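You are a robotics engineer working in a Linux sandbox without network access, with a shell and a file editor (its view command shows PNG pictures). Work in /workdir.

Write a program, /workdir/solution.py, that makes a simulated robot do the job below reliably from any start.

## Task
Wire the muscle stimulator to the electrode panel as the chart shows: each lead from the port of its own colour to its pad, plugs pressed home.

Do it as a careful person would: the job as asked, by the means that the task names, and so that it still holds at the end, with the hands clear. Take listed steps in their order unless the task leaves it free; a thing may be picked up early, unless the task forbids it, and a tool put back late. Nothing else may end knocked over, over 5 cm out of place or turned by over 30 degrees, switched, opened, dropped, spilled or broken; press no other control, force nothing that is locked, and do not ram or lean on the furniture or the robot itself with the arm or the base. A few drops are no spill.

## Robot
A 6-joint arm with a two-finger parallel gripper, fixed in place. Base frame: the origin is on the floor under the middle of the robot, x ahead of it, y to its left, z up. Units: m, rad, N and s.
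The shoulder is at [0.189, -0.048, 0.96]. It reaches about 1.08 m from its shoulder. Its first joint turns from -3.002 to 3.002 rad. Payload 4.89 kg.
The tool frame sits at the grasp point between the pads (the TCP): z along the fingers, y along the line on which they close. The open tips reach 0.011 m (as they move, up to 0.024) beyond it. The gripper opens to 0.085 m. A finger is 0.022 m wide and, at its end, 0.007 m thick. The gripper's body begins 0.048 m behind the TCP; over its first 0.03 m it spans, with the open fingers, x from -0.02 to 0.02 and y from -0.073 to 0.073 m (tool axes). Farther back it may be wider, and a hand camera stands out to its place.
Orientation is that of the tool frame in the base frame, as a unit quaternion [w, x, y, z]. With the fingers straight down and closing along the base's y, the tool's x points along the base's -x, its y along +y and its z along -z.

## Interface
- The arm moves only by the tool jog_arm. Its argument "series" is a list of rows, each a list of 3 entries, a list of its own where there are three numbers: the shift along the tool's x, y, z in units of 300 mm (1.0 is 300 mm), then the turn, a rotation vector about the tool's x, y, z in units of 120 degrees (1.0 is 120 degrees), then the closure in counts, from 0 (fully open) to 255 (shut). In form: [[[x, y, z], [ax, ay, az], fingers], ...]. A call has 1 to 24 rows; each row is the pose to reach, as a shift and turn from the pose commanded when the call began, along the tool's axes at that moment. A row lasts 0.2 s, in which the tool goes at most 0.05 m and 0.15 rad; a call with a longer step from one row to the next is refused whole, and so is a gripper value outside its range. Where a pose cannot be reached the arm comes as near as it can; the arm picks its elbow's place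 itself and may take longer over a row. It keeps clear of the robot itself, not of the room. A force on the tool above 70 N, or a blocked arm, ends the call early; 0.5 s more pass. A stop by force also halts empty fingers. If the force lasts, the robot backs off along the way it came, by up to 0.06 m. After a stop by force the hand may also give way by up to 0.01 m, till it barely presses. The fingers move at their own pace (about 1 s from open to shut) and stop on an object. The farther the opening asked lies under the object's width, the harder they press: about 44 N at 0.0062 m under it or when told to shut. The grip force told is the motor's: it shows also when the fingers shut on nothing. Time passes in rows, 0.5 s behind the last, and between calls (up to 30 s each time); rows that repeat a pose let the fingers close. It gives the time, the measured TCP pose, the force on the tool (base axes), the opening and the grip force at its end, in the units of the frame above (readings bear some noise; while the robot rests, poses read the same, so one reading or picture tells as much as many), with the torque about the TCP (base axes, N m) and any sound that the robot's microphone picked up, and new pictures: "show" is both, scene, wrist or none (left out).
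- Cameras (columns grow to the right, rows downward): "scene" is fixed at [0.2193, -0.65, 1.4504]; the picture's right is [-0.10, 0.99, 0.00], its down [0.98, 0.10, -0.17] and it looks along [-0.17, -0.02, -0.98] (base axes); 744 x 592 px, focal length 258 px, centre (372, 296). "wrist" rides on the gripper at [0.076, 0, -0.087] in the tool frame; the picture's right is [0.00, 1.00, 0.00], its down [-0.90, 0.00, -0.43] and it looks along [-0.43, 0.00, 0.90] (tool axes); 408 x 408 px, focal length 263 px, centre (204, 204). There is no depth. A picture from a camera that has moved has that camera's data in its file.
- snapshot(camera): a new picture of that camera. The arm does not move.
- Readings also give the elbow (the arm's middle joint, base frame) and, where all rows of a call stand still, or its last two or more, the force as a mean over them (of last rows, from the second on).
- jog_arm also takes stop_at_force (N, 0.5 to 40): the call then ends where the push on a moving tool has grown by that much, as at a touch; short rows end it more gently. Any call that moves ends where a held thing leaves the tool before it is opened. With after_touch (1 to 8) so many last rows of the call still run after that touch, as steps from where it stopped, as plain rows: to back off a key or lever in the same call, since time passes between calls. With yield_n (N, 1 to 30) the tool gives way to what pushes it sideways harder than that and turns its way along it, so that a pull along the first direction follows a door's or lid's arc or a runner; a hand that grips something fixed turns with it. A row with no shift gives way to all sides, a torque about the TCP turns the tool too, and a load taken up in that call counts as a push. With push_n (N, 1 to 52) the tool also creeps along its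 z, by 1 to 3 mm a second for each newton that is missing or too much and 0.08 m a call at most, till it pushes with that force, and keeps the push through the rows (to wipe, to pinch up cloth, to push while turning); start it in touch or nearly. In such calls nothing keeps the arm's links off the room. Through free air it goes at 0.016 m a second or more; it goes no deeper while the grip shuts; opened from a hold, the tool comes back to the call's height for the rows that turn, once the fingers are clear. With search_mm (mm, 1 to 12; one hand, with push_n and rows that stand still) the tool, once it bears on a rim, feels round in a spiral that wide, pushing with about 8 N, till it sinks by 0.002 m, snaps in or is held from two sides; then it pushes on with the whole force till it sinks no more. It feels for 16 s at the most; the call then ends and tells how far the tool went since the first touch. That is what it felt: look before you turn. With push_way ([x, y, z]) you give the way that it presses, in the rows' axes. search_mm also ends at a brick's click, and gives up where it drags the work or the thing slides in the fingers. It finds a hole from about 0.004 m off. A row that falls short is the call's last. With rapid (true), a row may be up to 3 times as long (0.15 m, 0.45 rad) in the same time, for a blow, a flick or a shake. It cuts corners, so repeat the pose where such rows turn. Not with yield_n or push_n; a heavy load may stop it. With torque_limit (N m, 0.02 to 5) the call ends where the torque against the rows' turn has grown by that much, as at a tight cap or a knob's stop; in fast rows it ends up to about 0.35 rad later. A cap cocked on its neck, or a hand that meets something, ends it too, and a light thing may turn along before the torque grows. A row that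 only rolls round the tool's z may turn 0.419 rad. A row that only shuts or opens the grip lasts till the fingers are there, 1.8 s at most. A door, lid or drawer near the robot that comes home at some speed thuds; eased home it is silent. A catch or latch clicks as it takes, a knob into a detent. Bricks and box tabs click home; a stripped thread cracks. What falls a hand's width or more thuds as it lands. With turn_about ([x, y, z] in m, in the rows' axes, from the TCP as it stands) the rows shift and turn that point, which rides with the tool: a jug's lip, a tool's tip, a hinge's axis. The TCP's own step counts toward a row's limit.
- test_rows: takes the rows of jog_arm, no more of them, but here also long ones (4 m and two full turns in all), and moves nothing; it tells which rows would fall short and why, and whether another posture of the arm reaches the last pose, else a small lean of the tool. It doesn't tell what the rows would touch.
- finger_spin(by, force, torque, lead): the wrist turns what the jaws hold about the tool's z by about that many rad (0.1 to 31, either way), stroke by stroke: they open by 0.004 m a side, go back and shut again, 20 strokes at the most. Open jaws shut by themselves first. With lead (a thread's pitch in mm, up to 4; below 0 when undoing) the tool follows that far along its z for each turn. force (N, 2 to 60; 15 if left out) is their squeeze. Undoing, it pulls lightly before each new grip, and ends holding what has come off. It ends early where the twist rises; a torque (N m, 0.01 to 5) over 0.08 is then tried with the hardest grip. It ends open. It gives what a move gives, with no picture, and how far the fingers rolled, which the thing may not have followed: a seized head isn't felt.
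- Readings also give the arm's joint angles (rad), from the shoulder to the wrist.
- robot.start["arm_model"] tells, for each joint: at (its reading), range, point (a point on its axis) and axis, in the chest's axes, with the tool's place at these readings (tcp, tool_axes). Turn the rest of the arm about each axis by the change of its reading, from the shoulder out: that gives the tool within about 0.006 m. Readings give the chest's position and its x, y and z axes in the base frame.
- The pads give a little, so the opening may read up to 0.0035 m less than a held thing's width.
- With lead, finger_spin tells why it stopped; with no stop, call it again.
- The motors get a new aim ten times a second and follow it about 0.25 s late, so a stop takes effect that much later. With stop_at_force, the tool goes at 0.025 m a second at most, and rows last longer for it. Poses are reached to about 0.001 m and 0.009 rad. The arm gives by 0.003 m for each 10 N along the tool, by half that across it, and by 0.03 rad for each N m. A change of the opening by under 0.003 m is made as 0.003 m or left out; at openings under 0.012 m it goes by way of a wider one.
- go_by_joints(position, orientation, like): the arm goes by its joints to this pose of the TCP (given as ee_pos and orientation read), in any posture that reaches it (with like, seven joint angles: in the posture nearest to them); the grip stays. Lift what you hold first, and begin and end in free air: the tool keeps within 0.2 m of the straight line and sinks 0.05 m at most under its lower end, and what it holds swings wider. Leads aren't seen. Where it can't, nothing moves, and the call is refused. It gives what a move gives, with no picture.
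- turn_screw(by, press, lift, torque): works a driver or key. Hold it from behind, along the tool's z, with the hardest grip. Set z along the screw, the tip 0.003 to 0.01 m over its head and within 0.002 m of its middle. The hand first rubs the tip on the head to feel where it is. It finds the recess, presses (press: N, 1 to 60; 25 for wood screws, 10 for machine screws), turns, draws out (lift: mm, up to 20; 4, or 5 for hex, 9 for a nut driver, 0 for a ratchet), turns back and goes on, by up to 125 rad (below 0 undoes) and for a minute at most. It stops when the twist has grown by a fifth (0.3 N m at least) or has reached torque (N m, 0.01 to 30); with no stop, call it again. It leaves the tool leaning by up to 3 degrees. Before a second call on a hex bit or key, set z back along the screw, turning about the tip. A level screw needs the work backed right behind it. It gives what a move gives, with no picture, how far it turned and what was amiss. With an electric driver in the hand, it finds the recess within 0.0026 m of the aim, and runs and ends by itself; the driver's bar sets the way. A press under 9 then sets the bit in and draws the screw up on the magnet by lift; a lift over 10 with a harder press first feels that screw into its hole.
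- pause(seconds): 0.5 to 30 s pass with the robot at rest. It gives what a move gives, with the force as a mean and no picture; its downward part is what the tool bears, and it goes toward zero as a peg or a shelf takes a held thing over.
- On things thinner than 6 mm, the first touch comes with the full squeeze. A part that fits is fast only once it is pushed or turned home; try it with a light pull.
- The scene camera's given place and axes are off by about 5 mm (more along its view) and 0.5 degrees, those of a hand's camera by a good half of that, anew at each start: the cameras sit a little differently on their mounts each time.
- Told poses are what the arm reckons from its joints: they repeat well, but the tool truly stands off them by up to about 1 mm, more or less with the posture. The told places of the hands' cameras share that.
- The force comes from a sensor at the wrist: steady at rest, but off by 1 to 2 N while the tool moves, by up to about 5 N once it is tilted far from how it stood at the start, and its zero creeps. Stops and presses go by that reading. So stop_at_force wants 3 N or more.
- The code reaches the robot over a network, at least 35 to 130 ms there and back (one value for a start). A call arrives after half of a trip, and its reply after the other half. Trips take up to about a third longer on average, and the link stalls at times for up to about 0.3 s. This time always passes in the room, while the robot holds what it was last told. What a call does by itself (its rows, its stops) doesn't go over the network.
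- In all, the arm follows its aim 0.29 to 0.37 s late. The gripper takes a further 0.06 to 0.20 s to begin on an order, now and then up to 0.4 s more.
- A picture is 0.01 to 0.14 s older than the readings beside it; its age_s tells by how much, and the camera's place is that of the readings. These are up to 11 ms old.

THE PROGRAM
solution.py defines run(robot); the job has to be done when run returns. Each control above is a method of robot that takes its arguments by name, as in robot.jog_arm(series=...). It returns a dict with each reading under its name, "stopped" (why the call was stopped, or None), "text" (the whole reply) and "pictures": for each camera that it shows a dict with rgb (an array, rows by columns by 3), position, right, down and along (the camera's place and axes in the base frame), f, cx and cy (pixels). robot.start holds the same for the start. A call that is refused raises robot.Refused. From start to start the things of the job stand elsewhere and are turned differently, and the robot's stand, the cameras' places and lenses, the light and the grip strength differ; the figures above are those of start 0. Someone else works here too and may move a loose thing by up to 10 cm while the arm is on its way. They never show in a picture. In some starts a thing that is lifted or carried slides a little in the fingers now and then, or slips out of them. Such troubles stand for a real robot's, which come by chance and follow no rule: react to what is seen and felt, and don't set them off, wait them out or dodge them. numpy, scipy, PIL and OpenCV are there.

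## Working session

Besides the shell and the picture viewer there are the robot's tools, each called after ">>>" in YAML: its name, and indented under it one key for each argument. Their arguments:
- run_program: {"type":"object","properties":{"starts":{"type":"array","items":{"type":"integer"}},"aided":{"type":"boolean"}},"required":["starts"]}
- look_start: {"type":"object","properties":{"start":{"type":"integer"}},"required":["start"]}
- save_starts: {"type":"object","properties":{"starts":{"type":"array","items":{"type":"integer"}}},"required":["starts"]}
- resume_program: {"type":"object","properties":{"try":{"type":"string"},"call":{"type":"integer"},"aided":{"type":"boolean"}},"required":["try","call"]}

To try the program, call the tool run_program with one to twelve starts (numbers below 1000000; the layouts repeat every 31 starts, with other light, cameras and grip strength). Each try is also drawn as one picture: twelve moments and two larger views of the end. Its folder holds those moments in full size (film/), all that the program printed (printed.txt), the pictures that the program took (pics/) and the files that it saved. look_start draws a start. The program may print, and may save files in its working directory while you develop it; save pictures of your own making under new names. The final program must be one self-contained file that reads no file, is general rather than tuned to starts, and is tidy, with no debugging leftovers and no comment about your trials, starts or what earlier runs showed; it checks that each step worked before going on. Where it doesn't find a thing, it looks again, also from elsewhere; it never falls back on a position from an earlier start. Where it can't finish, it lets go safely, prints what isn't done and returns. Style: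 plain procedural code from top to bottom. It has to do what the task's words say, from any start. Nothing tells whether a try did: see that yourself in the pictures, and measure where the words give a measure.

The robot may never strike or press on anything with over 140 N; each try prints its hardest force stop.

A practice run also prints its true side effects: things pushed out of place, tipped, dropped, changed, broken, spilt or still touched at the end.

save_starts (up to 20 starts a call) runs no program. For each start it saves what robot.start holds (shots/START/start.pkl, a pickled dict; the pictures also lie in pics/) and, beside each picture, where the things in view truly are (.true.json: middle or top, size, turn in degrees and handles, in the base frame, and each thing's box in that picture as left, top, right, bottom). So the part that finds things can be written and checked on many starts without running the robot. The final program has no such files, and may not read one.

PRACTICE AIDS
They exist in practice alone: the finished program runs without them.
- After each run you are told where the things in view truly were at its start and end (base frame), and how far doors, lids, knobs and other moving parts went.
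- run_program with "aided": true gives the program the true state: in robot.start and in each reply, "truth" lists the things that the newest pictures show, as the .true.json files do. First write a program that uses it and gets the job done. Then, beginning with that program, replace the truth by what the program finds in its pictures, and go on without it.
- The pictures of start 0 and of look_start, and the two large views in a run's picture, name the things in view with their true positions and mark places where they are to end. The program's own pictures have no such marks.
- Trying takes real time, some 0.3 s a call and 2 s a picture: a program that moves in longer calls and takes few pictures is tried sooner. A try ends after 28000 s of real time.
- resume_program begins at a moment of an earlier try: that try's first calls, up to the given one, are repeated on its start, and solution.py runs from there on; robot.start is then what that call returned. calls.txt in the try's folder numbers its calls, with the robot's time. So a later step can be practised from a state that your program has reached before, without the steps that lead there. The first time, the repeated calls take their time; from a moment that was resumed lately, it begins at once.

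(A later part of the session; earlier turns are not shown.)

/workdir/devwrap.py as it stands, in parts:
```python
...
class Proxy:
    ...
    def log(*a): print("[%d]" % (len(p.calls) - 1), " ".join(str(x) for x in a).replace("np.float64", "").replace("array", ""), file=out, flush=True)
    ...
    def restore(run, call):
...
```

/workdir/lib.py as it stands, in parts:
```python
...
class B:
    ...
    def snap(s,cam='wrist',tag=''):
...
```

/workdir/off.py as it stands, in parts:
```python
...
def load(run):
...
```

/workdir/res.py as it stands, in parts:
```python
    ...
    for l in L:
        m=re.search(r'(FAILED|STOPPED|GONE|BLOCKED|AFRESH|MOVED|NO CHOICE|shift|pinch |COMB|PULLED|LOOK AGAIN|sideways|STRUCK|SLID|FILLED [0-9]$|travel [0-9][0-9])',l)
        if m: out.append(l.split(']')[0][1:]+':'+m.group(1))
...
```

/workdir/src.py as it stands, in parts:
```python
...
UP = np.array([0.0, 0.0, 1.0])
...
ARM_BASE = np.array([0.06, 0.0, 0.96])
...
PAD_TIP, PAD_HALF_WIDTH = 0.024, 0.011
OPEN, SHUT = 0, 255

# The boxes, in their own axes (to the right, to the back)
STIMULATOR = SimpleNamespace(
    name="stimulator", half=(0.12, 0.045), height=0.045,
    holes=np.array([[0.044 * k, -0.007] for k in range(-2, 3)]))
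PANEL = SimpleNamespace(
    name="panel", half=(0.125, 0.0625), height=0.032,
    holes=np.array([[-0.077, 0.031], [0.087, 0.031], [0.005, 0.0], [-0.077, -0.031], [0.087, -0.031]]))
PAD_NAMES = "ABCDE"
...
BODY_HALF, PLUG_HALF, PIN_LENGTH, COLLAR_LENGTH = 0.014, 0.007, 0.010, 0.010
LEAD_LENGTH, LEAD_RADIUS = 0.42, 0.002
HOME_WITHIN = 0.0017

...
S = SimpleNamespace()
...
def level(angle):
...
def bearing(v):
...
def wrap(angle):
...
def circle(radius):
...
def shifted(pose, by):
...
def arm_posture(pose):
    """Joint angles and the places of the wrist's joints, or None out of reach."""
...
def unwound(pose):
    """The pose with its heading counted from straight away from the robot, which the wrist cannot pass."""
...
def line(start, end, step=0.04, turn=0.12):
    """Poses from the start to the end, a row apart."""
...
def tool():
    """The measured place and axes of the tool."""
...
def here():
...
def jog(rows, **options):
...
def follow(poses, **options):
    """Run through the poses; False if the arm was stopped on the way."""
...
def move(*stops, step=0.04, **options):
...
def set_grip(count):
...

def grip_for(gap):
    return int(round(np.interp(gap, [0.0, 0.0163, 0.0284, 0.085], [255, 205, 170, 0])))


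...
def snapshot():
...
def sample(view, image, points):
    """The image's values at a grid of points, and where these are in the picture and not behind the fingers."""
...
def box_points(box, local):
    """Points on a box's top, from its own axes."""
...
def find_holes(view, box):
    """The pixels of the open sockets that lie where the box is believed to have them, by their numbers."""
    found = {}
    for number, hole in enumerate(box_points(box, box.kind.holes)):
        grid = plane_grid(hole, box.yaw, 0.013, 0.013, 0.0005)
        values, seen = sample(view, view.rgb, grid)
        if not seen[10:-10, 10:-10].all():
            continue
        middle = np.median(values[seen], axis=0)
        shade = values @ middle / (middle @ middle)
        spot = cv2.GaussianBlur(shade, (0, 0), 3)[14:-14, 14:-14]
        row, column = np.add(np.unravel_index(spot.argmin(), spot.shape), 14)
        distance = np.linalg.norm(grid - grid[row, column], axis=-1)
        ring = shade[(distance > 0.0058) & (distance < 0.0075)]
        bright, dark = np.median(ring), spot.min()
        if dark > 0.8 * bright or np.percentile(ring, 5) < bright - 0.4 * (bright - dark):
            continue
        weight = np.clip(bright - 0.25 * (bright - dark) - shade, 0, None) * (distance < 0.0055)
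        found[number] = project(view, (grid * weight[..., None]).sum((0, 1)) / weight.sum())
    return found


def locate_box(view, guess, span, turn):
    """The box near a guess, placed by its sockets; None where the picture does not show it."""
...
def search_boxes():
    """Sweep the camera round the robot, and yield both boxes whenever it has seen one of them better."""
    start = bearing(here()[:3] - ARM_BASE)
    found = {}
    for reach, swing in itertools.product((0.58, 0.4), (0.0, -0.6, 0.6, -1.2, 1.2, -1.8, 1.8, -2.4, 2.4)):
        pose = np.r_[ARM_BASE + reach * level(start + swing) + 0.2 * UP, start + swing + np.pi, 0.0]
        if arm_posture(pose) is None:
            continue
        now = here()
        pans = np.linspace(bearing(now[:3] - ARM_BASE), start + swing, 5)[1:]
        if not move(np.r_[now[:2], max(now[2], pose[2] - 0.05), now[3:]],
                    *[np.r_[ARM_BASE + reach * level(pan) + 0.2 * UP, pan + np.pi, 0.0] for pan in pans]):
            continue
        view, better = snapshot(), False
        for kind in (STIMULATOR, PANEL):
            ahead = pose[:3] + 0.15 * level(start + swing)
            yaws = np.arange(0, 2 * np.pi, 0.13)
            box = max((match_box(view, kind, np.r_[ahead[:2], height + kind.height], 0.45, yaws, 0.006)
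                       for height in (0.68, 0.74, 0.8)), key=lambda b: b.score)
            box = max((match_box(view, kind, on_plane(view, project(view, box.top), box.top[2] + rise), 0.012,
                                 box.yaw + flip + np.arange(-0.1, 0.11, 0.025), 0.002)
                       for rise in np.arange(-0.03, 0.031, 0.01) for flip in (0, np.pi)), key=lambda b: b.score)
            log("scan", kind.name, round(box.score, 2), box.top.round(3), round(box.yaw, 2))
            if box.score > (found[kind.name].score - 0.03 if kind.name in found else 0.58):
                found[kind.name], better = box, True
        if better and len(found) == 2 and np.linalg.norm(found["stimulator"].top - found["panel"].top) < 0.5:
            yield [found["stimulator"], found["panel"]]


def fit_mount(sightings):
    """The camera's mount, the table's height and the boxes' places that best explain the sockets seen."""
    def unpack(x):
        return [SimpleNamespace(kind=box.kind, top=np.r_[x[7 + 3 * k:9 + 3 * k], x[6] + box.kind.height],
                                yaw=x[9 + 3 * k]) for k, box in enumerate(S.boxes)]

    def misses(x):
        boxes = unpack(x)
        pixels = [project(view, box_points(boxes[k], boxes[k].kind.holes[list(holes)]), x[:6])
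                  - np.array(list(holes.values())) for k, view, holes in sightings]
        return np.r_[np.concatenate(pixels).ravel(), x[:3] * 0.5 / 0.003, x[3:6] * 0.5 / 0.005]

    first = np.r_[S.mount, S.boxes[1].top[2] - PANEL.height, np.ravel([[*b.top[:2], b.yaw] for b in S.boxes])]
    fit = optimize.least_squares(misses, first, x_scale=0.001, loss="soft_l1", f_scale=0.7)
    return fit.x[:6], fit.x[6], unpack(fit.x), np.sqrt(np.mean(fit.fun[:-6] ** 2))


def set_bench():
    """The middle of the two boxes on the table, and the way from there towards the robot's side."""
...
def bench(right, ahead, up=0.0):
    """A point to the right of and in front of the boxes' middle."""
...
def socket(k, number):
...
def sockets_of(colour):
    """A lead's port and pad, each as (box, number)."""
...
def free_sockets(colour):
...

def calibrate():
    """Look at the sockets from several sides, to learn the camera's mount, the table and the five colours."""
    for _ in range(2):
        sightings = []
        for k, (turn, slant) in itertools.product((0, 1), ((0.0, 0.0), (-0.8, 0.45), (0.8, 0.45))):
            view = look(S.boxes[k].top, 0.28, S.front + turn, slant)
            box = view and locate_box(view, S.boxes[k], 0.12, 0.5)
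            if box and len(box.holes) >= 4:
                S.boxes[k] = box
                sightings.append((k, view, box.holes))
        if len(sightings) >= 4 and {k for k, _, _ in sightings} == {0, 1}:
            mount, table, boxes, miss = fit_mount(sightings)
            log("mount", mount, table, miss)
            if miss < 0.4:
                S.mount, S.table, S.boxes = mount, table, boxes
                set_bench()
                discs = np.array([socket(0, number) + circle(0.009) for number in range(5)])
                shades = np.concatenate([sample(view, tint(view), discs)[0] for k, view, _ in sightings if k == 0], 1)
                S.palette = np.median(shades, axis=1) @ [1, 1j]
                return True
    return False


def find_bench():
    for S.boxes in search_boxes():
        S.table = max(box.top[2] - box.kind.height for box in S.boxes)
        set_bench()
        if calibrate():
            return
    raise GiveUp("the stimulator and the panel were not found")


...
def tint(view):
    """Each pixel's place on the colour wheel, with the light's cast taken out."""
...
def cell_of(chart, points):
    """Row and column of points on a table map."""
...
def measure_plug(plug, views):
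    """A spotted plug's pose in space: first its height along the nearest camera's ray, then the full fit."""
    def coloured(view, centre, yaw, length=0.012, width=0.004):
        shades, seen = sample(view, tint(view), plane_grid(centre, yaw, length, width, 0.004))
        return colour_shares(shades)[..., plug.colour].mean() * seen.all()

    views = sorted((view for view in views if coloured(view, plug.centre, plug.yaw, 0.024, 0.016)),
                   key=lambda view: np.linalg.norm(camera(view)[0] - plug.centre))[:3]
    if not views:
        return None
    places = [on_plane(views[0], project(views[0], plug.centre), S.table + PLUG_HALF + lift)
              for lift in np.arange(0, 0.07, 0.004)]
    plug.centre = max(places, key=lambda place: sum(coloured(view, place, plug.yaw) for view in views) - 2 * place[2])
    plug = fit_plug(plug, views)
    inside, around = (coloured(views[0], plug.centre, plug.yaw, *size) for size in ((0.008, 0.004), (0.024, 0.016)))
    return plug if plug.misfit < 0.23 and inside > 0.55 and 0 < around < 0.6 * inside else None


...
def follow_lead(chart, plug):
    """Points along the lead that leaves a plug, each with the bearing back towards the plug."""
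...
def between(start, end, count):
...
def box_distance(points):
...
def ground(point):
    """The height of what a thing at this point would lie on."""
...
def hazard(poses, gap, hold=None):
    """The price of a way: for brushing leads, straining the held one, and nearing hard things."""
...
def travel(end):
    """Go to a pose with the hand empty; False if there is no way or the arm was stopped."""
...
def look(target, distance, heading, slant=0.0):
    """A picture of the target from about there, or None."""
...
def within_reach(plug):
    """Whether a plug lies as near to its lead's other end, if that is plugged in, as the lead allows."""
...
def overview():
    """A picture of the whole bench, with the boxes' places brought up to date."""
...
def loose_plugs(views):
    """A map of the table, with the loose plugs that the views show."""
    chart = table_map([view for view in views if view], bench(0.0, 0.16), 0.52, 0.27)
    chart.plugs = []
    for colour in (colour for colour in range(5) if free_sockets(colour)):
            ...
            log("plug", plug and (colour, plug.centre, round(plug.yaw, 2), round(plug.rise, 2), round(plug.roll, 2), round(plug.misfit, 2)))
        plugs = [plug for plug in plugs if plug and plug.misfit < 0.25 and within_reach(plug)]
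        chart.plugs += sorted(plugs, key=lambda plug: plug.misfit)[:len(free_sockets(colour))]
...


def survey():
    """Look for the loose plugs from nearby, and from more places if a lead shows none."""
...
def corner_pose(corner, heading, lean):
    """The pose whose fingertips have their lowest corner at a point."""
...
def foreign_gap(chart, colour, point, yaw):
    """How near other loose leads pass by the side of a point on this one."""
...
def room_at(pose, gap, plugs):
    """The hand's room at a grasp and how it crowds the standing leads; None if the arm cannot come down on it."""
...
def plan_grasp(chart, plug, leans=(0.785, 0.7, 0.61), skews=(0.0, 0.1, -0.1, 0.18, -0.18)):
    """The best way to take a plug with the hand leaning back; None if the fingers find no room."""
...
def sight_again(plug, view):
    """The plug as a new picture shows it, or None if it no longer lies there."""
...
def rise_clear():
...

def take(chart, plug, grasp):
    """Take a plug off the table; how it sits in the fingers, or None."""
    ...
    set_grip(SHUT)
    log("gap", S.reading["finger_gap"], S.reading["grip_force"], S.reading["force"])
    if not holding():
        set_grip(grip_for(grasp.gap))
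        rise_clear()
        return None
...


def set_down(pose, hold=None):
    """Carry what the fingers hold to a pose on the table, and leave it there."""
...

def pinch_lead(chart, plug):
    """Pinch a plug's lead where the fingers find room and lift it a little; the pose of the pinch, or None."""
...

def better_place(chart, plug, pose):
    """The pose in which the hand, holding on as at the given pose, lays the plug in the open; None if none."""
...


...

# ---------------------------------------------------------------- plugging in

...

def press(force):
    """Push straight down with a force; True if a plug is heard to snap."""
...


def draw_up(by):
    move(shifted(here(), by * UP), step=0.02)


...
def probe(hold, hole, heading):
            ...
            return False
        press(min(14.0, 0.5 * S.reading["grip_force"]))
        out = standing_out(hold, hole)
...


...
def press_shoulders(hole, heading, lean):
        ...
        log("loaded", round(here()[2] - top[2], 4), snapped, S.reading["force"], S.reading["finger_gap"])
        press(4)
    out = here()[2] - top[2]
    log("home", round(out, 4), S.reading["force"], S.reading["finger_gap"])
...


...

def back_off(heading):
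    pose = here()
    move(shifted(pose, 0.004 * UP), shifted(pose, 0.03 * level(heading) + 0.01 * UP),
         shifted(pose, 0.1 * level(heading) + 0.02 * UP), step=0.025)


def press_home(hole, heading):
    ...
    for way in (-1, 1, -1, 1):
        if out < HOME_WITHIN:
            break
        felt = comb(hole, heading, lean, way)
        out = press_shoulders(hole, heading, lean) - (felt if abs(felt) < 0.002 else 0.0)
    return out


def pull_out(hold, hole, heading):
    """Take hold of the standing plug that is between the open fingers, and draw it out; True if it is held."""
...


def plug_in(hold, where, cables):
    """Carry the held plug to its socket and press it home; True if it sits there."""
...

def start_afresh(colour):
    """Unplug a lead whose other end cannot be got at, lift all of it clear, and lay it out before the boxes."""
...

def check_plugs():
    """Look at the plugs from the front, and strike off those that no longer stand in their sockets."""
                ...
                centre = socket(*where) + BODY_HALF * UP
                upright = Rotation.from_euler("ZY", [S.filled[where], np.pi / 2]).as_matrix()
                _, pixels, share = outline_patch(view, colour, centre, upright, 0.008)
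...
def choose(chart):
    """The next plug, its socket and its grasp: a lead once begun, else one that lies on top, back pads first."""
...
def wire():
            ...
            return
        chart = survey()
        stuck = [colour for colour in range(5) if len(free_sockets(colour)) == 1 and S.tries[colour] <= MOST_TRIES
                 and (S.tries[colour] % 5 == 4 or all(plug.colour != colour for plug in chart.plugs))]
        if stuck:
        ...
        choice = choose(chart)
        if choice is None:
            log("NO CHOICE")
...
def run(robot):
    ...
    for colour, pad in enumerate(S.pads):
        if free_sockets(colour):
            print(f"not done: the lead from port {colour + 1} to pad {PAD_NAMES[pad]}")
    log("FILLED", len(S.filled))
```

```bash
cd /workdir && python3 - <<'E'
def sub(p, *pairs):
    s=open(p).read()
    for a,b in pairs:
        assert s.count(a)==1,(p,a,s.count(a))
        s=s.replace(a,b)
    open(p,'w').write(s)
def cut(p,a,b,new=''):
    s=open(p).read(); i=s.index(a); j=s.index(b,i); open(p,'w').write(s[:i]+new+s[j:])

sub('parts/a_head.py',
 ('name="stimulator", half=(0.12, 0.045), height=0.045,','name="stimulator", half=(0.12, 0.045), height=0.045, blank=(0.022, -0.028),'),
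 ('name="panel", half=(0.125, 0.0625), height=0.032,','name="panel", half=(0.125, 0.0625), height=0.032, blank=(0.005, -0.037),'),
 ('HOME_WITHIN = 0.0017','HOME_WITHIN = 0.0013'),
 ('''def grip_for(gap):''','''def press(force, rows=4):
    """Push straight down with a force; True if a plug is heard to snap."""
    reply = jog([[[0, 0, 0], [0, 0, 0], S.grip]] * rows, push_n=force, push_way=list(tool()[1].T @ -UP))
    return any(row.startswith("heard") and ("snap" in row or "click" in row) for row in reply["text"].splitlines())


def grip_for(gap):'''))
cut('parts/e_work.py','def press(force):','def draw_up')

sub('parts/c_plugs.py',
 ('''    return plug if plug.misfit < 0.23 and inside > 0.55 and 0 < around < 0.6 * inside else None
''','''    plausible = inside > 0.55 and 0 < around < 0.6 * inside and box_distance(plug.centre) > 0.002
    return plug if plausible and plug.misfit < 0.23 else None
'''))

sub('parts/b_boxes.py',
 ('''    found = {}
    for reach, swing in itertools.product((0.58, 0.4), (0.0, -0.6, 0.6, -1.2, 1.2, -1.8, 1.8, -2.4, 2.4)):
        pose = np.r_[ARM_BASE + reach * level(start + swing) + 0.2 * UP, start + swing + np.pi, 0.0]
        if arm_posture(pose) is None:
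            continue
        now = here()
        pans = np.linspace(bearing(now[:3] - ARM_BASE), start + swing, 5)[1:]
''','''    stations = [(0.58, start + swing) for swing in (0.0, -0.6, 0.6, -1.2, 1.2, -1.8, 1.8, -2.4, 2.4)]
    stations += [(0.68, start + swing) for swing in (0.3, -0.3, 0.9, -0.9, 1.5, -1.5)]
    found = {}
    while stations:
        reach, way = stations.pop(0)
        pose = np.r_[ARM_BASE + reach * level(way) + 0.2 * UP, way + np.pi, 0.0]
        if arm_posture(pose) is None:
            continue
        now = here()
        pans = np.linspace(bearing(now[:3] - ARM_BASE), way, 5)[1:]
'''),
 ('ahead = pose[:3] + 0.15 * level(start + swing)','ahead = pose[:3] + 0.15 * level(way)'),
 ('''                found[kind.name], better = box, True
''','''                if not found:
                    stations[:0] = [(0.64, bearing(box.top - ARM_BASE) + swing) for swing in (0.0, 0.35, -0.35)]
                found[kind.name], better = box, True
'''),
 ('''def fit_mount(sightings):
    """The camera's mount, the table's height and the boxes' places that best explain the sockets seen."""''',
  '''def fit_mount(sightings, felt=None):
    """The camera's mount, the table's height and the boxes' places that best explain the sockets seen."""'''),
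 ('''        return np.r_[np.concatenate(pixels).ravel(), x[:3] * 0.5 / 0.003, x[3:6] * 0.5 / 0.005]
''','''        known = np.r_[x[:3] / 0.003, x[3:6] / 0.005, 0.0 if felt is None else (x[6] - felt) / 0.0001]
        return np.r_[np.concatenate(pixels).ravel(), 0.5 * known]
'''),
 ('''    first = np.r_[S.mount, S.boxes[1].top[2] - PANEL.height, np.ravel([[*b.top[:2], b.yaw] for b in S.boxes])]
''','''    first = np.r_[S.mount, felt or S.table, np.ravel([[*box.top[:2], box.yaw] for box in S.boxes])]
'''),
 ('fit.fun[:-6]','fit.fun[:-7]'),
 )
cut('parts/b_boxes.py','def calibrate():','def find_bench','''def feel_table(box):
    """The table's height, by a touch on a box's top with the hand leaning as it does to plug in."""
    pose = corner_pose(box_points(box, box.kind.blank), S.front, -np.pi / 4)
    if not travel(shifted(pose, 0.05 * UP)):
        return np.nan
    move(shifted(pose, 0.01 * UP), stop_at_force=5)
    move(shifted(pose, -0.006 * UP), stop_at_force=5)
    press(LIGHT_TOUCH)
    felt = S.table + here()[2] - pose[2]
    log("felt", round(felt, 4), S.reading["force"])
    rise_clear()
    return felt


def calibrate():
    """Look at the sockets from several sides and touch the boxes, to learn the camera's mount and the heights."""
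    for _ in range(3):
        sightings = []
        for k, (turn, slant) in itertools.product((0, 1), ((0.0, 0.0), (-0.8, 0.45), (0.8, 0.45))):
            view = look(S.boxes[k].top, 0.28, S.front + turn, slant)
            box = view and locate_box(view, S.boxes[k], 0.12, 0.5)
            if box and len(box.holes) >= 4:
                S.boxes[k] = box
                sightings.append((k, view, box.holes))
        if {k for k, _, _ in sightings} != {0, 1}:
            return False
        mount, table, boxes, miss = fit_mount(sightings)
        log("mount", mount, table, miss)
        if len(sightings) < 4 or miss > 0.4:
            continue
        S.mount, S.table, S.boxes = mount, table, boxes
        set_bench()
        set_grip(SHUT)
        felt = np.array([feel_table(box) for box in S.boxes[::-1]])[::-1]
        set_grip(OPEN)
        if np.ptp(felt) < 0.0025 and abs(felt.mean() - S.table) < 0.008:
            S.mount, S.table, S.boxes, miss = fit_mount(sightings, felt.mean())
            log("mount", S.mount, S.table, miss)
            for box, table in zip(S.boxes, felt):
                box.top[2] = table + box.kind.height
            set_bench()
            discs = np.array([socket(0, number) + circle(0.009) for number in range(5)])
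            shades = np.concatenate([sample(view, tint(view), discs)[0] for k, view, _ in sightings if k == 0], 1)
            S.palette = np.median(shades, axis=1) @ [1, 1j]
            return True
    return False


''')
sub('parts/a_head.py',('OPEN, SHUT = 0, 255\n','OPEN, SHUT = 0, 255\nLIGHT_TOUCH = 6\n'))

P='parts/e_work.py'
sub(P,
 ('if plug and plug.misfit < 0.25 and within_reach(plug)]','if plug and within_reach(plug)]'),
 ('''    log("gap", S.reading["finger_gap"], S.reading["grip_force"], S.reading["force"])
''','''    log("gap", S.reading["finger_gap"], S.reading["grip_force"], S.reading["force"])
    if S.reading["finger_gap"] > 2 * PLUG_HALF + 0.0002:
        lay_flat(plug)
'''),
 ('''def take(chart, plug, grasp):''','''def lay_flat(plug):
    """Press a plug that the fingers have caught by its edges against what it lies on, so that it rolls square."""
    before = here()[2]
    press(12, rows=6)
    press(1)
    plug.centre[2] = max(plug.centre[2] + here()[2] - before, ground(plug.centre) + PLUG_HALF)
    log("FLATTENED", S.reading["finger_gap"], round(here()[2] - before, 4))


def take(chart, plug, grasp):'''),
 ('press(min(14.0, 0.5 * S.reading["grip_force"]))','press(min(14.0, 0.52 * S.reading["grip_force"]), rows=8)'),
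 ('''        press(4)
    out =''','''        press(LIGHT_TOUCH)
    out ='''),
 ('''            if out < HOME_WITHIN:
                back_off(heading)
                if out > -0.004:
                    S.filled[where] = heading
                return where in S.filled
            pull_out(hold, hole, heading)
''','''            back_off(heading)
            if out > -0.004:
                S.filled[where] = SimpleNamespace(heading=heading, out=out)
            return where in S.filled
'''),
 ('[S.filled[where], np.pi / 2]','[S.filled[where].heading, np.pi / 2]'),
 )
cut(P,'def pull_out(','def plug_in(')
cut(P,'def start_afresh(','def check_plugs(')
cut(P,'        chart = survey()\n        stuck','        if choice is None','        chart = survey()\n        choice = choose(chart)\n')
cut(P,'def pinch_lead(','def better_place(')
cut(P,'def better_place(','# ---------------------------------------------------------------- plugging in','''def better_place(chart, plug, pose, sliding=False):
    """The pose in which the hand, holding on as at the given pose, lays the plug in the open; None if none."""
    rest = SimpleNamespace(grid=chart.grid, shares=chart.shares, plugs=[p for p in chart.plugs if p is not plug])
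    clutter = cv2.blur((~chart.bare & (chart.shares[..., plug.colour] < 0.1)).astype(np.float32), (45, 45))
    along_bench = wrap(2 * (S.front + np.pi / 2 - plug.yaw)) / 2
    anchors = [socket(*where) for where in sockets_of(plug.colour) if where in S.filled]
    places = []
    for right, ahead, turn in itertools.product(np.arange(-0.06, 0.061, 0.03), np.arange(-0.04, 0.25, 0.02),
                                                (0.0,) if sliding else (0.0, along_bench / 2, along_bench)):
        centre = np.r_[(plug.centre + bench(right, ahead) - S.middle)[:2], S.table + PLUG_HALF]
        moved = np.linalg.norm(centre - plug.centre)
        if sliding and box_distance(between(plug.centre, centre, 20)).min() < min(0.02, box_distance(plug.centre) - 0.001):
            continue
        if moved > 0.025 and all(np.linalg.norm(centre - anchor) < LEAD_LENGTH - 0.08 for anchor in anchors):
            price = 30 * ndimage.map_coordinates(clutter, cell_of(chart, [centre]), order=0, cval=1.0)[0]
            price += 200 * max(0.0, 0.06 - box_distance(centre)) + 30 * moved + abs(turn)
            places.append((price, centre, turn))
    options = []
    for price, centre, turn in sorted(places, key=lambda place: place[0])[:25]:
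        laid = SimpleNamespace(colour=plug.colour, centre=centre, yaw=plug.yaw + turn, rise=0.0, roll=0.0)
        grasp = plan_grasp(rest, laid, skews=(0.0,))
        end = np.r_[centre + Rotation.from_rotvec(turn * UP).apply(pose[:3] - plug.centre), pose[3] + turn, pose[4]]
        end[2] = max(end[2], pose[2] - plug.centre[2] + centre[2], corner_pose(S.middle, 0.0, pose[4])[2])
        room = room_at(end, 0.024, rest.plugs)
        if grasp and room is not None and abs(unwound(end)[3] - unwound(pose)[3]) < 2:
            options.append((price + grasp.price + room + (hazard(line(pose, end, 0.01), 0.0) if sliding else 0), end))
    log("place", options and min(options, key=lambda option: option[0])[1] - pose)
    return min(options, key=lambda option: option[0])[1] if options else None


def shift_by_body(chart, plug):
    """Lift a plug by its body, with the hand as upright as need be, and lay it in the open; False if no room."""
    grasp = plan_grasp(chart, plug, (0.01, 0.35, 0.7), (0.0, 0.2, -0.2, np.pi, np.pi + 0.2, np.pi - 0.2))
    log("shift", grasp)
    if grasp is None or grasp.price > 9:
        return False
    hold = take(chart, plug, grasp)
    if hold:
        place = better_place(chart, plug, hold.taken_at)
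        set_down(hold.taken_at if place is None else place, hold)
    return True


def shift_by_lead(chart, plug):
    """Pinch a plug's lead and draw the plug into the open by it; False if the fingers find no room."""
    options = []
    for count, (point, way) in enumerate(follow_lead(chart, plug)):
        crowding = 600 * max(0.0, 0.02 - foreign_gap(chart, plug.colour, point, way))
        for skew, flip, lean in itertools.product((0.0, 0.4, -0.4), (0.0, np.pi), (0.0, 0.3, 0.6)):
            pose = corner_pose(np.r_[point[:2], S.table + 0.001], way + skew + flip, lean)
            price = room_at(pose, 0.022, chart.plugs)
            if price is not None:
                options.append((price + crowding + 0.5 * abs(count - 1) + 5 * abs(skew) + 3 * lean, pose))
    price, pose = min(options, key=lambda option: option[0], default=(np.inf, None))
    log("pinch", round(price, 1), pose)
    if price > 8:
        return False
    set_grip(grip_for(0.02))
    if not travel(shifted(pose, 0.08 * UP)) or sight_again(plug, snapshot()) is None:
        return True
    move(shifted(pose, 0.05 * UP))
    move(shifted(pose, -0.004 * UP), stop_at_force=4)
    if here()[2] < pose[2] + 0.003:
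        move(shifted(here(), 0.0012 * UP))
        set_grip(SHUT)
        log("pinched", here() - unwound(pose), S.reading["finger_gap"])
    if 0.0005 < S.reading["finger_gap"] < 0.0065:
        pose = here()
        move(shifted(pose, 0.02 * UP))
        place = better_place(chart, plug, pose)
        set_down(pose if place is None else place)
    else:
        set_grip(grip_for(0.02))
        rise_clear()
    return True


def shift_by_top(chart, plug):
    """Slide a plug into the open with the shut fingertips on its top; False if they cannot get there."""
    others = [other for other in chart.plugs if other is not plug]
    options = []
    for turn, aside in itertools.product(np.arange(4) * np.pi / 2, (0.0, 0.004, -0.004, 0.008, -0.008)):
        tip = plug.centre + aside * level(plug.yaw + np.pi / 2) + PLUG_HALF * UP
        pose = corner_pose(tip, plug.yaw + turn, 0.0)
        price = room_at(pose, 0.0, others)
        if price is not None:
            options.append((price + 300 * abs(aside) + 300 * max(0.0, abs(aside * np.cos(turn)) - 0.004), pose))
    for price, pose in sorted(options, key=lambda option: option[0])[:4]:
        place = better_place(chart, plug, pose, sliding=True)
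        if place is None:
            continue
        log("DRAG", round(price, 1), pose)
        set_grip(grip_for(0.03))
        if travel(shifted(pose, 0.08 * UP)) and sight_again(plug, snapshot()):
            set_grip(SHUT)
            move(shifted(pose, 0.04 * UP))
            move(shifted(pose, -0.004 * UP), stop_at_force=4)
            log("on top", here() - unwound(pose), S.reading["force"])
            if here()[2] < pose[2] + 0.008:
                place[2] = here()[2]
                move(place, step=0.006, push_n=LIGHT_TOUCH, push_way=[0, 0, 1])
                log("dragged", here() - unwound(place), S.reading["force"], S.reading["stopped"])
            rise_clear()
        return True
    return False


def shift_plug(chart, plug):
    """Move a plug that the leaning hand cannot get at to where it can, by other means after fruitless tries."""
    means = [shift_by_body, shift_by_lead, shift_by_top]
    first = S.tries[plug.colour] // 2 % 3
    any(shift(chart, plug) for shift in means[first:] + means[:first])


''')
sub('parts/z_run.py',
 ('''        if free_sockets(colour):
            print(f"not done: the lead from port {colour + 1} to pad {PAD_NAMES[pad]}")
''','''        lead = f"the lead from port {colour + 1} to pad {PAD_NAMES[pad]}"
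        if free_sockets(colour):
            print(f"not done: {lead} is not plugged in")
        elif max(S.filled[where].out for where in sockets_of(colour)) > HOME_WITHIN:
            print(f"not done: a plug of {lead} does not go fully home")
'''))
E
sed -i 's/|shift|pinch |COMB/|shift|pinch |DRAG|FLATTENED|COMB/' res.py; ./build.sh; python3 -m pyflakes src.py 2>/dev/null | grep -v "'log'" | head
cat > exp_on.py <<'E'
restore("018_start11", 429)
S.grip = OPEN
S.filled = {k: SimpleNamespace(heading=v, out=0.0) for k, v in S.filled.items()}
S.table -= 0.0011
for b in S.boxes: b.top[2] -= 0.0011
chart = survey()
plug = [p for p in chart.plugs if p.colour == 4][0]
log(shift_by_top(chart, plug))
chart = survey()
log(choose(chart))
E
```

```text
(no output)
```

>>> resume_program:
  try: "018_start11"
  call: 429
  aided: true

```text
start 11: the program ran to its end; ended at 707 s after 22 calls; force stops 1, the hardest at 70 N; side effects: none; picture: runs/022_start11/film.png
truly, at the start (base frame, m): blue lead middle [0.576, -0.27, 0.743]; blue plug middle [0.808, -0.262, 0.747], turned -156.0 degrees; blue plug middle [0.344, -0.277, 0.747], turned 160.0 degrees; yellow lead middle [0.544, -0.316, 0.743]; yellow plug middle [0.776, -0.321, 0.747], turned 159.0 degrees; yellow plug middle [0.312, -0.31, 0.747], turned 177.0 degrees; green lead middle [0.552, -0.352, 0.743]; green plug middle [0.784, -0.357, 0.747], turned -152.0 degrees; green plug middle [0.321, -0.348, 0.747], turned 167.0 degrees; orange lead middle [0.468, -0.406, 0.744]; orange plug middle [0.691, -0.377, 0.747], turned -120.0 degrees; orange plug middle [0.245, -0.453, 0.747], turned -131.0 degrees; red lead middle [0.583, -0.42, 0.743]; red plug middle [0.815, -0.42, 0.747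], turned 178.0 degrees; red plug middle [0.352, -0.418, 0.747], turned 131.0 degrees
truly, at the end (base frame, m): blue lead middle [0.478, -0.552, 0.856]; blue plug middle [0.652, -0.541, 0.8], turned -99.0 degrees; blue plug middle [0.333, -0.487, 0.786], turned 79.0 degrees; yellow lead middle [0.611, -0.519, 0.808]; yellow plug middle [0.693, -0.558, 0.799], turned -102.0 degrees; yellow plug middle [0.497, -0.548, 0.786], turned 79.0 degrees; green lead middle [0.552, -0.353, 0.743]; green plug middle [0.784, -0.357, 0.747], turned -148.0 degrees; green plug middle [0.321, -0.349, 0.747], turned -174.0 degrees; orange lead middle [0.474, -0.483, 0.794]; orange plug middle [0.612, -0.523, 0.799], turned -101.0 degrees; orange plug middle [0.285, -0.443, 0.747], turned 98.0 degrees; red lead middle [0.584, -0.42, 0.743]; red plug middle [0.815, -0.42, 0.747], turned -173.0 degrees; red plug middle [0.352, -0.418, 0.747], turned -88.0 degrees; muscle stimulator middle [0.69, -0.565, 0.762], turned 156.0 degrees
truly, parts that move: green mailer left inner wall turns from 90 (shut) to 0 (open) degrees: 0 at the start, 0 to 0 on the way, 0 at the end; green mailer left wall top turns from 90 (shut) to 0 (open) degrees: 0 at the start, 0 to 0 on the way, 0 at the end
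```

```bash
cd /workdir; grep -v -e '] box' -e '] lead' -e 'plug (0' -e 'plug (1' runs/022_start11/log.txt | cut -c1-200
```

```text
[5] plug (4, ([ 0.2811, -0.4486,  0.7485]), (3.28), (-0.03), (-0.1), (0.13))
[5] plug None
[5] plug None
[5] plug None
[5] place [ 0.074   0.0672 -0.0015  0.      0.    ]
[5] DRAG 1.9 [ 0.2805 -0.4446  0.7795  7.9957  0.    ]
[11] on top [ 0.0001  0.0001 -0.0019 -0.0044  0.0002] [0.1, 0.1, 0.0]
[12] dragged [-0.0565 -0.0506 -0.0003 -0.0045 -0.0079] [0.1, 1.0, 0.5] stopped in row 6: the force on the tool passed its limit at 70 N (the readings are from after the stop); the commanded pose is no
[13] True
[22] plug None
[22] plug (4, ([ 0.2865, -0.4456,  0.7473]), (3.37), (0.0), (0.03), (0.14))
[22] plug None
[22] plug None
[22] plug None
[22] option 0 5.5 namespace(lean=0.785, gap=(0.027), skew=0.0, lift=0.0022, price=(0.0))
[22] option 1 -2.1 namespace(lean=0.785, gap=(0.027), skew=0.0, lift=0.0022, price=(1.004137903945841))
[22] option 4 -113.7 None
[22] (namespace(colour=4, centre=([ 0.2865, -0.4456,  0.7473]), yaw=(3.370223944786846), rise=(1.5104629639204438e-16), roll=(0.0283575208231295), misfit=(0.1375554975253915)), (1, 1), None)
[22] real time 36 cpu 5
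```

```bash
cd /workdir && python3 - <<'E'
import pickle,numpy as np
c=pickle.load(open('runs/022_start11/calls.pkl','rb'))
for i in (9,10,11,12,13):
    n,k,r=c[i]; print(i,n,{a:(np.round(np.array([x[0]+x[1] for x in b])*300,1).tolist() if a=='series' else b) for a,b in k.items()}); print(r['text'][:700]); print([ (t['name'],t['centre'],t.get('tilt')) for t in r.get('truth',[]) if 'orange plug' in t['name']])
E
ls runs/022_start11/film | head -20
```

```text
9 jog_arm {'series': [[0, 0, 0, 0, 0, 0]]}
clock: 687.1
ee_pos: [0.28, -0.444, 0.8601]
orientation: [0.002, 0.656, 0.755, 0.001]
force: [-0.1, 0.0, -0.1]
mean force: [-0.18, -0.13, -0.32]
moment: [0.0, -0.01, 0.0]
finger_gap: 0.0
grip_force: 18.3
joint angles: [-1.386, 0.225, 0.0, 2.114, 2.34, 1.567, 0.045]
elbow: [0.0841, -0.0919, 1.3741]
joints allow a turn about the tool's z of: [2.967, -2.967]
chest position: [0.0002, 0.0001, 0.9601]
chest axes: [[1.0, 0.0, 0.0], [0.0, 1.0, 0.0], [0.0, 0.0, 1.0]]
[('orange plug', [0.612, -0.523, 0.799], 1), ('orange plug', [0.279, -0.447, 0.747], 90)]
10 jog_arm {'series': [[-0.3, 0.1, 20.3, 0.6, 0.1, -0.1], [-0.6, 0.2, 40.6, 0.6, 0.2, -0.2], [-0.6, 0.2, 40.6, 0.6, 0.2, -0.2]]}
clock: 688.4
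ee_pos: [0.2805, -0.4449, 0.819]
orientation: [-0.001, 0.653, 0.757, -0.001]
force: [-0.1, -0.1, -0.6]
moment: [0.02, -0.01, 0.01]
finger_gap: 0.0
grip_force: 18.6
joint angles: [-1.382, 0.311, 0.0, 2.145, 2.456, 1.574, 0.042]
elbow: [0.091, -0.1271, 1.365]
joints allow a turn about the tool's z of: [2.967, -2.967]
chest position: [0.0002, 0.0001, 0.9601]
chest axes: [[1.0, 0.0, 0.0], [0.0, 1.0, 0.0], [0.0, 0.0, 1.0]]
[('orange plug', [0.612, -0.523, 0.799], 1), ('orange plug', [0.279, -0.447, 0.747], 90)]
11 jog_arm {'series': [[0.1, 0.1, 21.7, -0.4, -0.0, 0.4], [0.3, 0.2, 43.5, -0.4, -0.0, 0.8], [0.3, 0.2, 43.5, -0.4, -0.0, 0.8]], 'stop_at_force': 4}
clock: 691.1
ee_pos: [0.2806, -0.4445, 0.7776]
orientation: [-0.001, 0.657, 0.754, -0.001]
force: [0.1, 0.1, 0.0]
moment: [-0.02, 0.0, 0.0]
finger_gap: 0.0
grip_force: 13.2
joint angles: [-1.382, 0.407, 0.0, 2.169, 2.576, 1.574, 0.051]
elbow: [0.0981, -0.1641, 1.3501]
joints allow a turn about the tool's z of: [2.967, -2.967]
chest position: [0.0002, 0.0001, 0.9601]
chest axes: [[1.0, 0.0, 0.0], [0.0, 1.0, 0.0], [0.0, 0.0, 1.0]]
stopped in row 3: the force on the tool changed by as much as was asked; the commanded pose now lies on the row's line, as far along as the tool got
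[('orange plug', [0.612, -0.523, 0.799], 1), ('orange plug', [0.279, -0.447, 0.747], 90)]
12 jog_arm {'series': [[3.3, 4.8, -0.0, -0.4, -0.0, -0.0], [6.6, 9.7, -0.0, -0.4, -0.0, -0.1], [10.0, 14.5, -0.0, -0.4, -0.0, -0.1], [13.3, 19.4, -0.1, -0.4, -0.0, -0.1], [16.6, 24.2, -0.1, -0.4, -0.0, -0.2], [19.9, 29.1, -0.1, -0.4, -0.0, -0.2], [23.2, 33.9, -0.1, -0.4, -0.0, -0.3], [26.5, 38.8, -0.1, -0.4, -0.0, -0.3], [29.9, 43.6, -0.1, -0.4, -0.0, -0.3], [33.2, 48.5, -0.1, -0.4, -0.0, -0.4], [36.5, 53.3, -0.1, -0.4, -0.0, -0.4], [39.8, 58.2, -0.2, -0.4, -0.0, -0.4], [43.1, 63.0, -0.2, -0.4, -0.0, -0.5], [46.4, 67.9, -0.2, -0.4, -0.0, -0.5], [49.8, 72.7, -0.2, -0.4, -0.0, -0.6], [53.1, 77.5, -0.2, -0.4, -0.0, -0.6], [56.4, 82.4, -0.2, -0.4, -0.0, -0.6], [56.4, 82.4, -0.2, -0.4, -0.0, -0.6]], 'push_n': 6, 'push_way': [0, 0, 1]}
clock: 692.9
ee_pos: [0.298, -0.428, 0.7773]
orientation: [0.0, 0.657, 0.754, -0.006]
force: [0.1, 1.0, 0.5]
moment: [-0.04, -0.02, -0.02]
finger_gap: 0.0
grip_force: 18.5
joint angles: [-1.335, 0.396, 0.0, 2.192, 2.595, 1.58, 0.099]
elbow: [0.1049, -0.1579, 1.3521]
joints allow a turn about the tool's z of: [2.967, -3.142]
chest position: [0.0002, 0.0001, 0.9601]
chest axes: [[1.0, 0.0, 0.0], [0.0, 1.0, -0.0001], [0.0, 0.0001, 1.0]]
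stops so far: 1, the hardest at 70 N
stopped in row 6: the force on the tool passed its limit at 70 N (the readings are from after the stop); the commanded pose is now the measured one
[('orange plug', [0.612, -0.523, 0.799], 1), ('orange plug', [0.285, -0.443, 0.747], 90)]
13 jog_arm {'series': [[-0.3, -0.4, -40.0, -1.3, -0.0, 0.0], [-0.6, -0.7, -80.0, -1.3, -0.0, 0.0], [-0.6, -0.7, -80.0, -1.3, -0.0, 0.0]]}
clock: 694.2
ee_pos: [0.298, -0.4283, 0.8576]
orientation: [0.002, 0.657, 0.754, -0.002]
force: [-0.4, -0.3, -1.1]
moment: [0.04, -0.09, -0.04]
finger_gap: 0.0
grip_force: 18.1
joint angles: [-1.34, 0.218, 0.0, 2.133, 2.356, 1.573, 0.094]
elbow: [0.0882, -0.0879, 1.3751]
joints allow a turn about the tool's z of: [2.967, -3.142]
chest position: [0.0002, 0.0001, 0.9601]
chest axes: [[1.0, 0.0, 0.0], [0.0, 1.0, 0.0], [0.0, 0.0, 1.0]]
stops so far: 1, the hardest at 70 N
[('orange plug', [0.612, -0.523, 0.799], 1), ('orange plug', [0.285, -0.443, 0.747], 90)]
00_378s.png
01_398s.png
02_420s.png
03_444s.png
04_468s.png
05_496s.png
06_554s.png
07_584s.png
08_618s.png
09_651s.png
10_685s.png
11_707s.png
```

View /workdir/runs/022_start11/film.png

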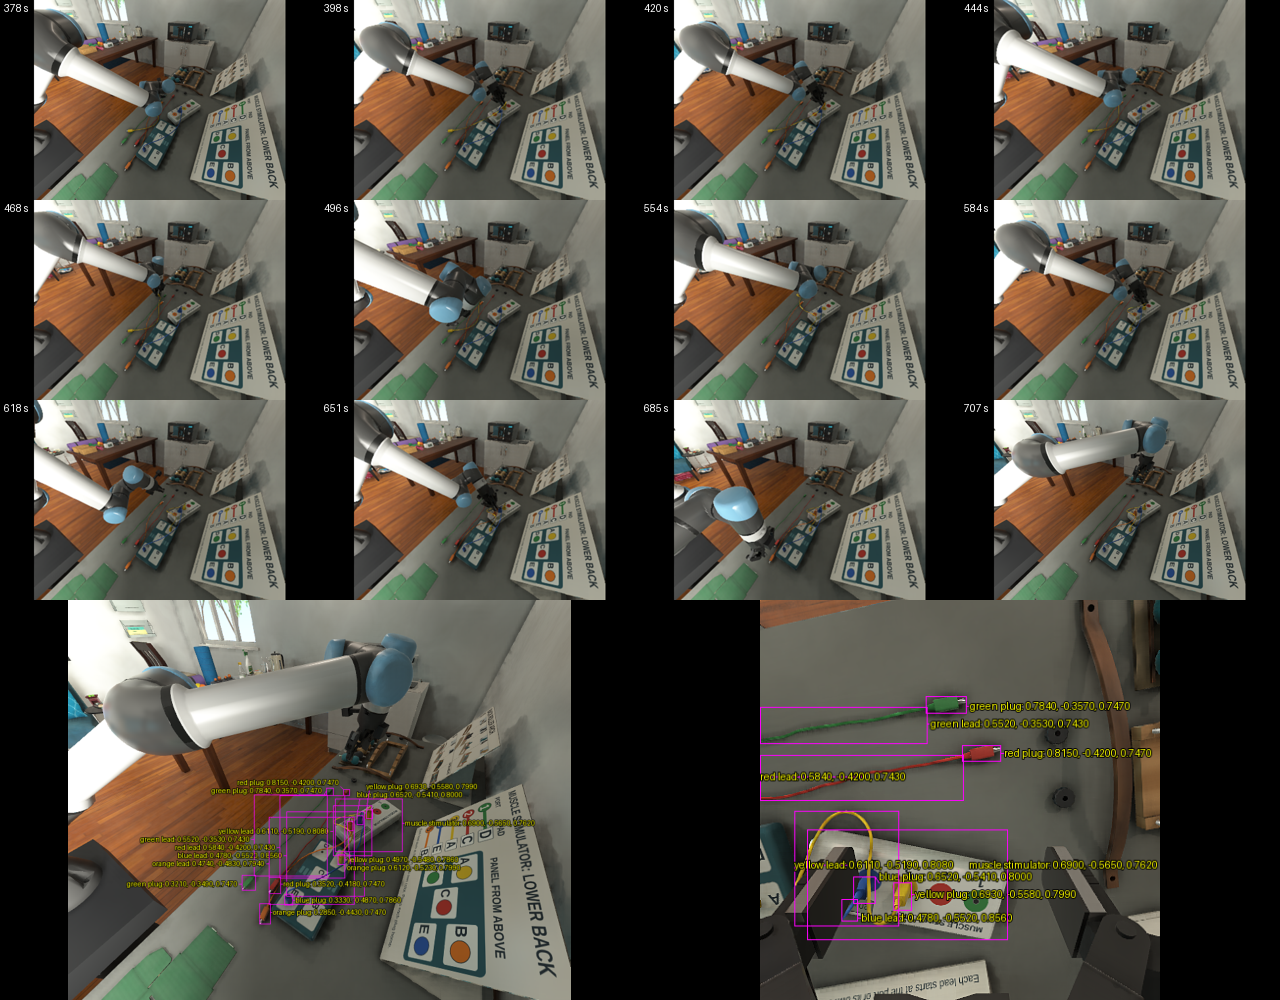

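```bash
cd /workdir && cat > exp_on.py <<'E'
restore("018_start11", 429)
S.grip = OPEN
S.filled = {k: SimpleNamespace(heading=v, out=0.0) for k, v in S.filled.items()}
S.table -= 0.0011
def tp():
    tr=[x for x in S.reading.get('truth',[]) if 'orange plug' in x['name'] and x['centre'][2]<0.77]
    return tr[0]
def st(t):
    x=tp(); log(t, here().round(4), S.reading['force'], x['centre'], x['yaw'], x['foot_top_z'], (S.reading['stopped'] or '')[:50])
overview()
set_grip(SHUT)
for name, way, step, n in (('along', 3.28, 0.002, 4), ('across', 3.28-np.pi/2, 0.0015, 4), ('diag', 3.28-np.pi+0.5, 0.002, 4)):
    c=np.array(tp()['centre'])
    pose = corner_pose(c+0.007*UP, 3.28+1.5*np.pi, 0.0)
    travel(shifted(pose,0.08*UP)); snapshot(); move(shifted(pose,0.03*UP)); move(shifted(pose,-0.004*UP), stop_at_force=4); st(name)
    for k in range(n):
        p=here(); follow(line(p, shifted(p,0.008*level(way)), step), push_n=4, push_way=[0,0,1]); st(k)
        if S.reading['stopped']: break
    rise_clear(); snapshot(); st('up')
E
```

```text
(no output)
```

>>> resume_program:
  try: "018_start11"
  call: 429
  aided: true

```text
start 11: the program ran to its end; ended at 722 s after 34 calls; force stops 0; side effects: none; picture: runs/023_start11/film.png
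truly, at the start (base frame, m): blue lead middle [0.576, -0.27, 0.743]; blue plug middle [0.808, -0.262, 0.747], turned -156.0 degrees; blue plug middle [0.344, -0.277, 0.747], turned 160.0 degrees; yellow lead middle [0.544, -0.316, 0.743]; yellow plug middle [0.776, -0.321, 0.747], turned 159.0 degrees; yellow plug middle [0.312, -0.31, 0.747], turned 177.0 degrees; green lead middle [0.552, -0.352, 0.743]; green plug middle [0.784, -0.357, 0.747], turned -152.0 degrees; green plug middle [0.321, -0.348, 0.747], turned 167.0 degrees; orange lead middle [0.468, -0.406, 0.744]; orange plug middle [0.691, -0.377, 0.747], turned -120.0 degrees; orange plug middle [0.245, -0.453, 0.747], turned -131.0 degrees; red lead middle [0.583, -0.42, 0.743]; red plug middle [0.815, -0.42, 0.747], turned 178.0 degrees; red plug middle [0.352, -0.418, 0.747], turned 131.0 degrees
truly, at the end (base frame, m): blue lead middle [0.478, -0.552, 0.856]; blue plug middle [0.652, -0.541, 0.8], turned -99.0 degrees; blue plug middle [0.333, -0.487, 0.786], turned 79.0 degrees; yellow lead middle [0.611, -0.519, 0.808]; yellow plug middle [0.693, -0.558, 0.799], turned -102.0 degrees; yellow plug middle [0.497, -0.548, 0.786], turned 79.0 degrees; green lead middle [0.552, -0.353, 0.743]; green plug middle [0.784, -0.357, 0.747], turned -148.0 degrees; green plug middle [0.321, -0.349, 0.747], turned -174.0 degrees; orange lead middle [0.464, -0.479, 0.793]; orange plug middle [0.612, -0.523, 0.799], turned -101.0 degrees; orange plug middle [0.265, -0.414, 0.747], turned 71.0 degrees; red lead middle [0.584, -0.42, 0.743]; red plug middle [0.815, -0.42, 0.747], turned -173.0 degrees; red plug middle [0.352, -0.418, 0.747], turned -106.0 degrees; green mailer left inner wall middle [0.164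, -0.391, 0.741], turned to 0.0 degrees (shut 90.0, open 0.0)
truly, parts that move: green mailer left inner wall turns from 90 (shut) to 0 (open) degrees: 0 at the start, 0 to 0 on the way, 0 at the end
```

```bash
cd /workdir; grep -v -e '] box' -e '] lead' -e 'plug (0' -e 'plug (1' runs/023_start11/log.txt | cut -c1-200
```

```text
[8] along [ 0.279  -0.4478  0.7775  1.7124  0.0026] [0.1, 0.5, 0.6] [0.279, -0.447, 0.747] -82.0 [0.74, 0.754] stopped in row 2: the force on the tool changed by
[9] 0 [ 0.2721 -0.4492  0.7773  1.7137  0.0009] [3.2, 0.4, 4.3] [0.273, -0.448, 0.747] -157.0 [0.74, 0.754] 
[10] 1 [ 0.264  -0.4505  0.7774  1.7165  0.0043] [2.9, 1.2, 4.0] [0.265, -0.449, 0.747] -82.0 [0.74, 0.754] 
[11] 2 [ 0.2561 -0.4513  0.7775  1.7165  0.0043] [2.6, 0.8, 3.5] [0.257, -0.45, 0.747] -82.0 [0.74, 0.754] 
[12] 3 [ 0.248  -0.4521  0.7774  1.7165  0.0043] [2.4, 0.9, 4.1] [0.249, -0.451, 0.747] -89.0 [0.74, 0.754] 
[14] up [ 0.2471 -0.4522  0.8557  1.7137  0.006 ] [-0.2, 0.1, -1.1] [0.249, -0.451, 0.747] 95.0 [0.74, 0.754] 
[18] across [ 0.2492 -0.4506  0.7775  1.7124  0.0026] [0.1, 0.0, -0.5] [0.249, -0.451, 0.747] -83.0 [0.74, 0.754] stopped in row 2: the force on the tool changed by
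[19] 0 [ 0.248  -0.4439  0.7775  1.7124 -0.0045] [0.0, -3.4, 4.0] [0.248, -0.444, 0.747] 98.0 [0.74, 0.754] 
[20] 1 [ 0.2469 -0.4362  0.7775  1.7124  0.    ] [-0.2, -2.6, 4.0] [0.247, -0.437, 0.747] 98.0 [0.74, 0.754] 
[21] 2 [ 0.2458 -0.4281  0.7778  1.7124  0.    ] [0.1, -3.0, 4.7] [0.246, -0.429, 0.747] 98.0 [0.74, 0.754] 
[22] 3 [ 0.2444 -0.4196  0.7803  1.7124  0.0002] [-0.8, -1.4, 6.5] [0.245, -0.425, 0.748] 98.0 [0.739, 0.758] 
[24] up [ 0.2446 -0.419   0.8576  1.7124  0.0028] [-0.2, 0.1, -1.4] [0.245, -0.429, 0.747] 88.0 [0.74, 0.754] 
[28] diag [ 0.2453 -0.4288  0.7774  1.7124 -0.003 ] [-0.2, 0.5, 0.5] [0.245, -0.429, 0.747] 94.0 [0.74, 0.754] stopped in row 2: the force on the tool changed by
[29] 0 [ 0.2514 -0.4247  0.7774  1.7109 -0.0072] [-2.6, -1.8, 3.6] [0.251, -0.425, 0.747] 94.0 [0.74, 0.754] 
[30] 1 [ 0.2574 -0.4204  0.7775  1.7109 -0.0072] [-2.6, -1.7, 3.7] [0.257, -0.421, 0.747] 93.0 [0.74, 0.754] 
[31] 2 [ 0.2641 -0.4154  0.7774  1.7109 -0.0072] [-2.8, -1.7, 3.9] [0.263, -0.417, 0.747] 92.0 [0.74, 0.754] 
[32] 3 [ 0.27   -0.4107  0.7773  1.7109 -0.0072] [-4.0, -1.1, 4.7] [0.266, -0.414, 0.747] 84.0 [0.74, 0.754] 
[34] up [ 0.2713 -0.41    0.8556  1.7124 -0.0026] [-0.3, 0.1, -0.9] [0.265, -0.414, 0.747] 71.0 [0.74, 0.754] 
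[34] real time 65 cpu 1
```

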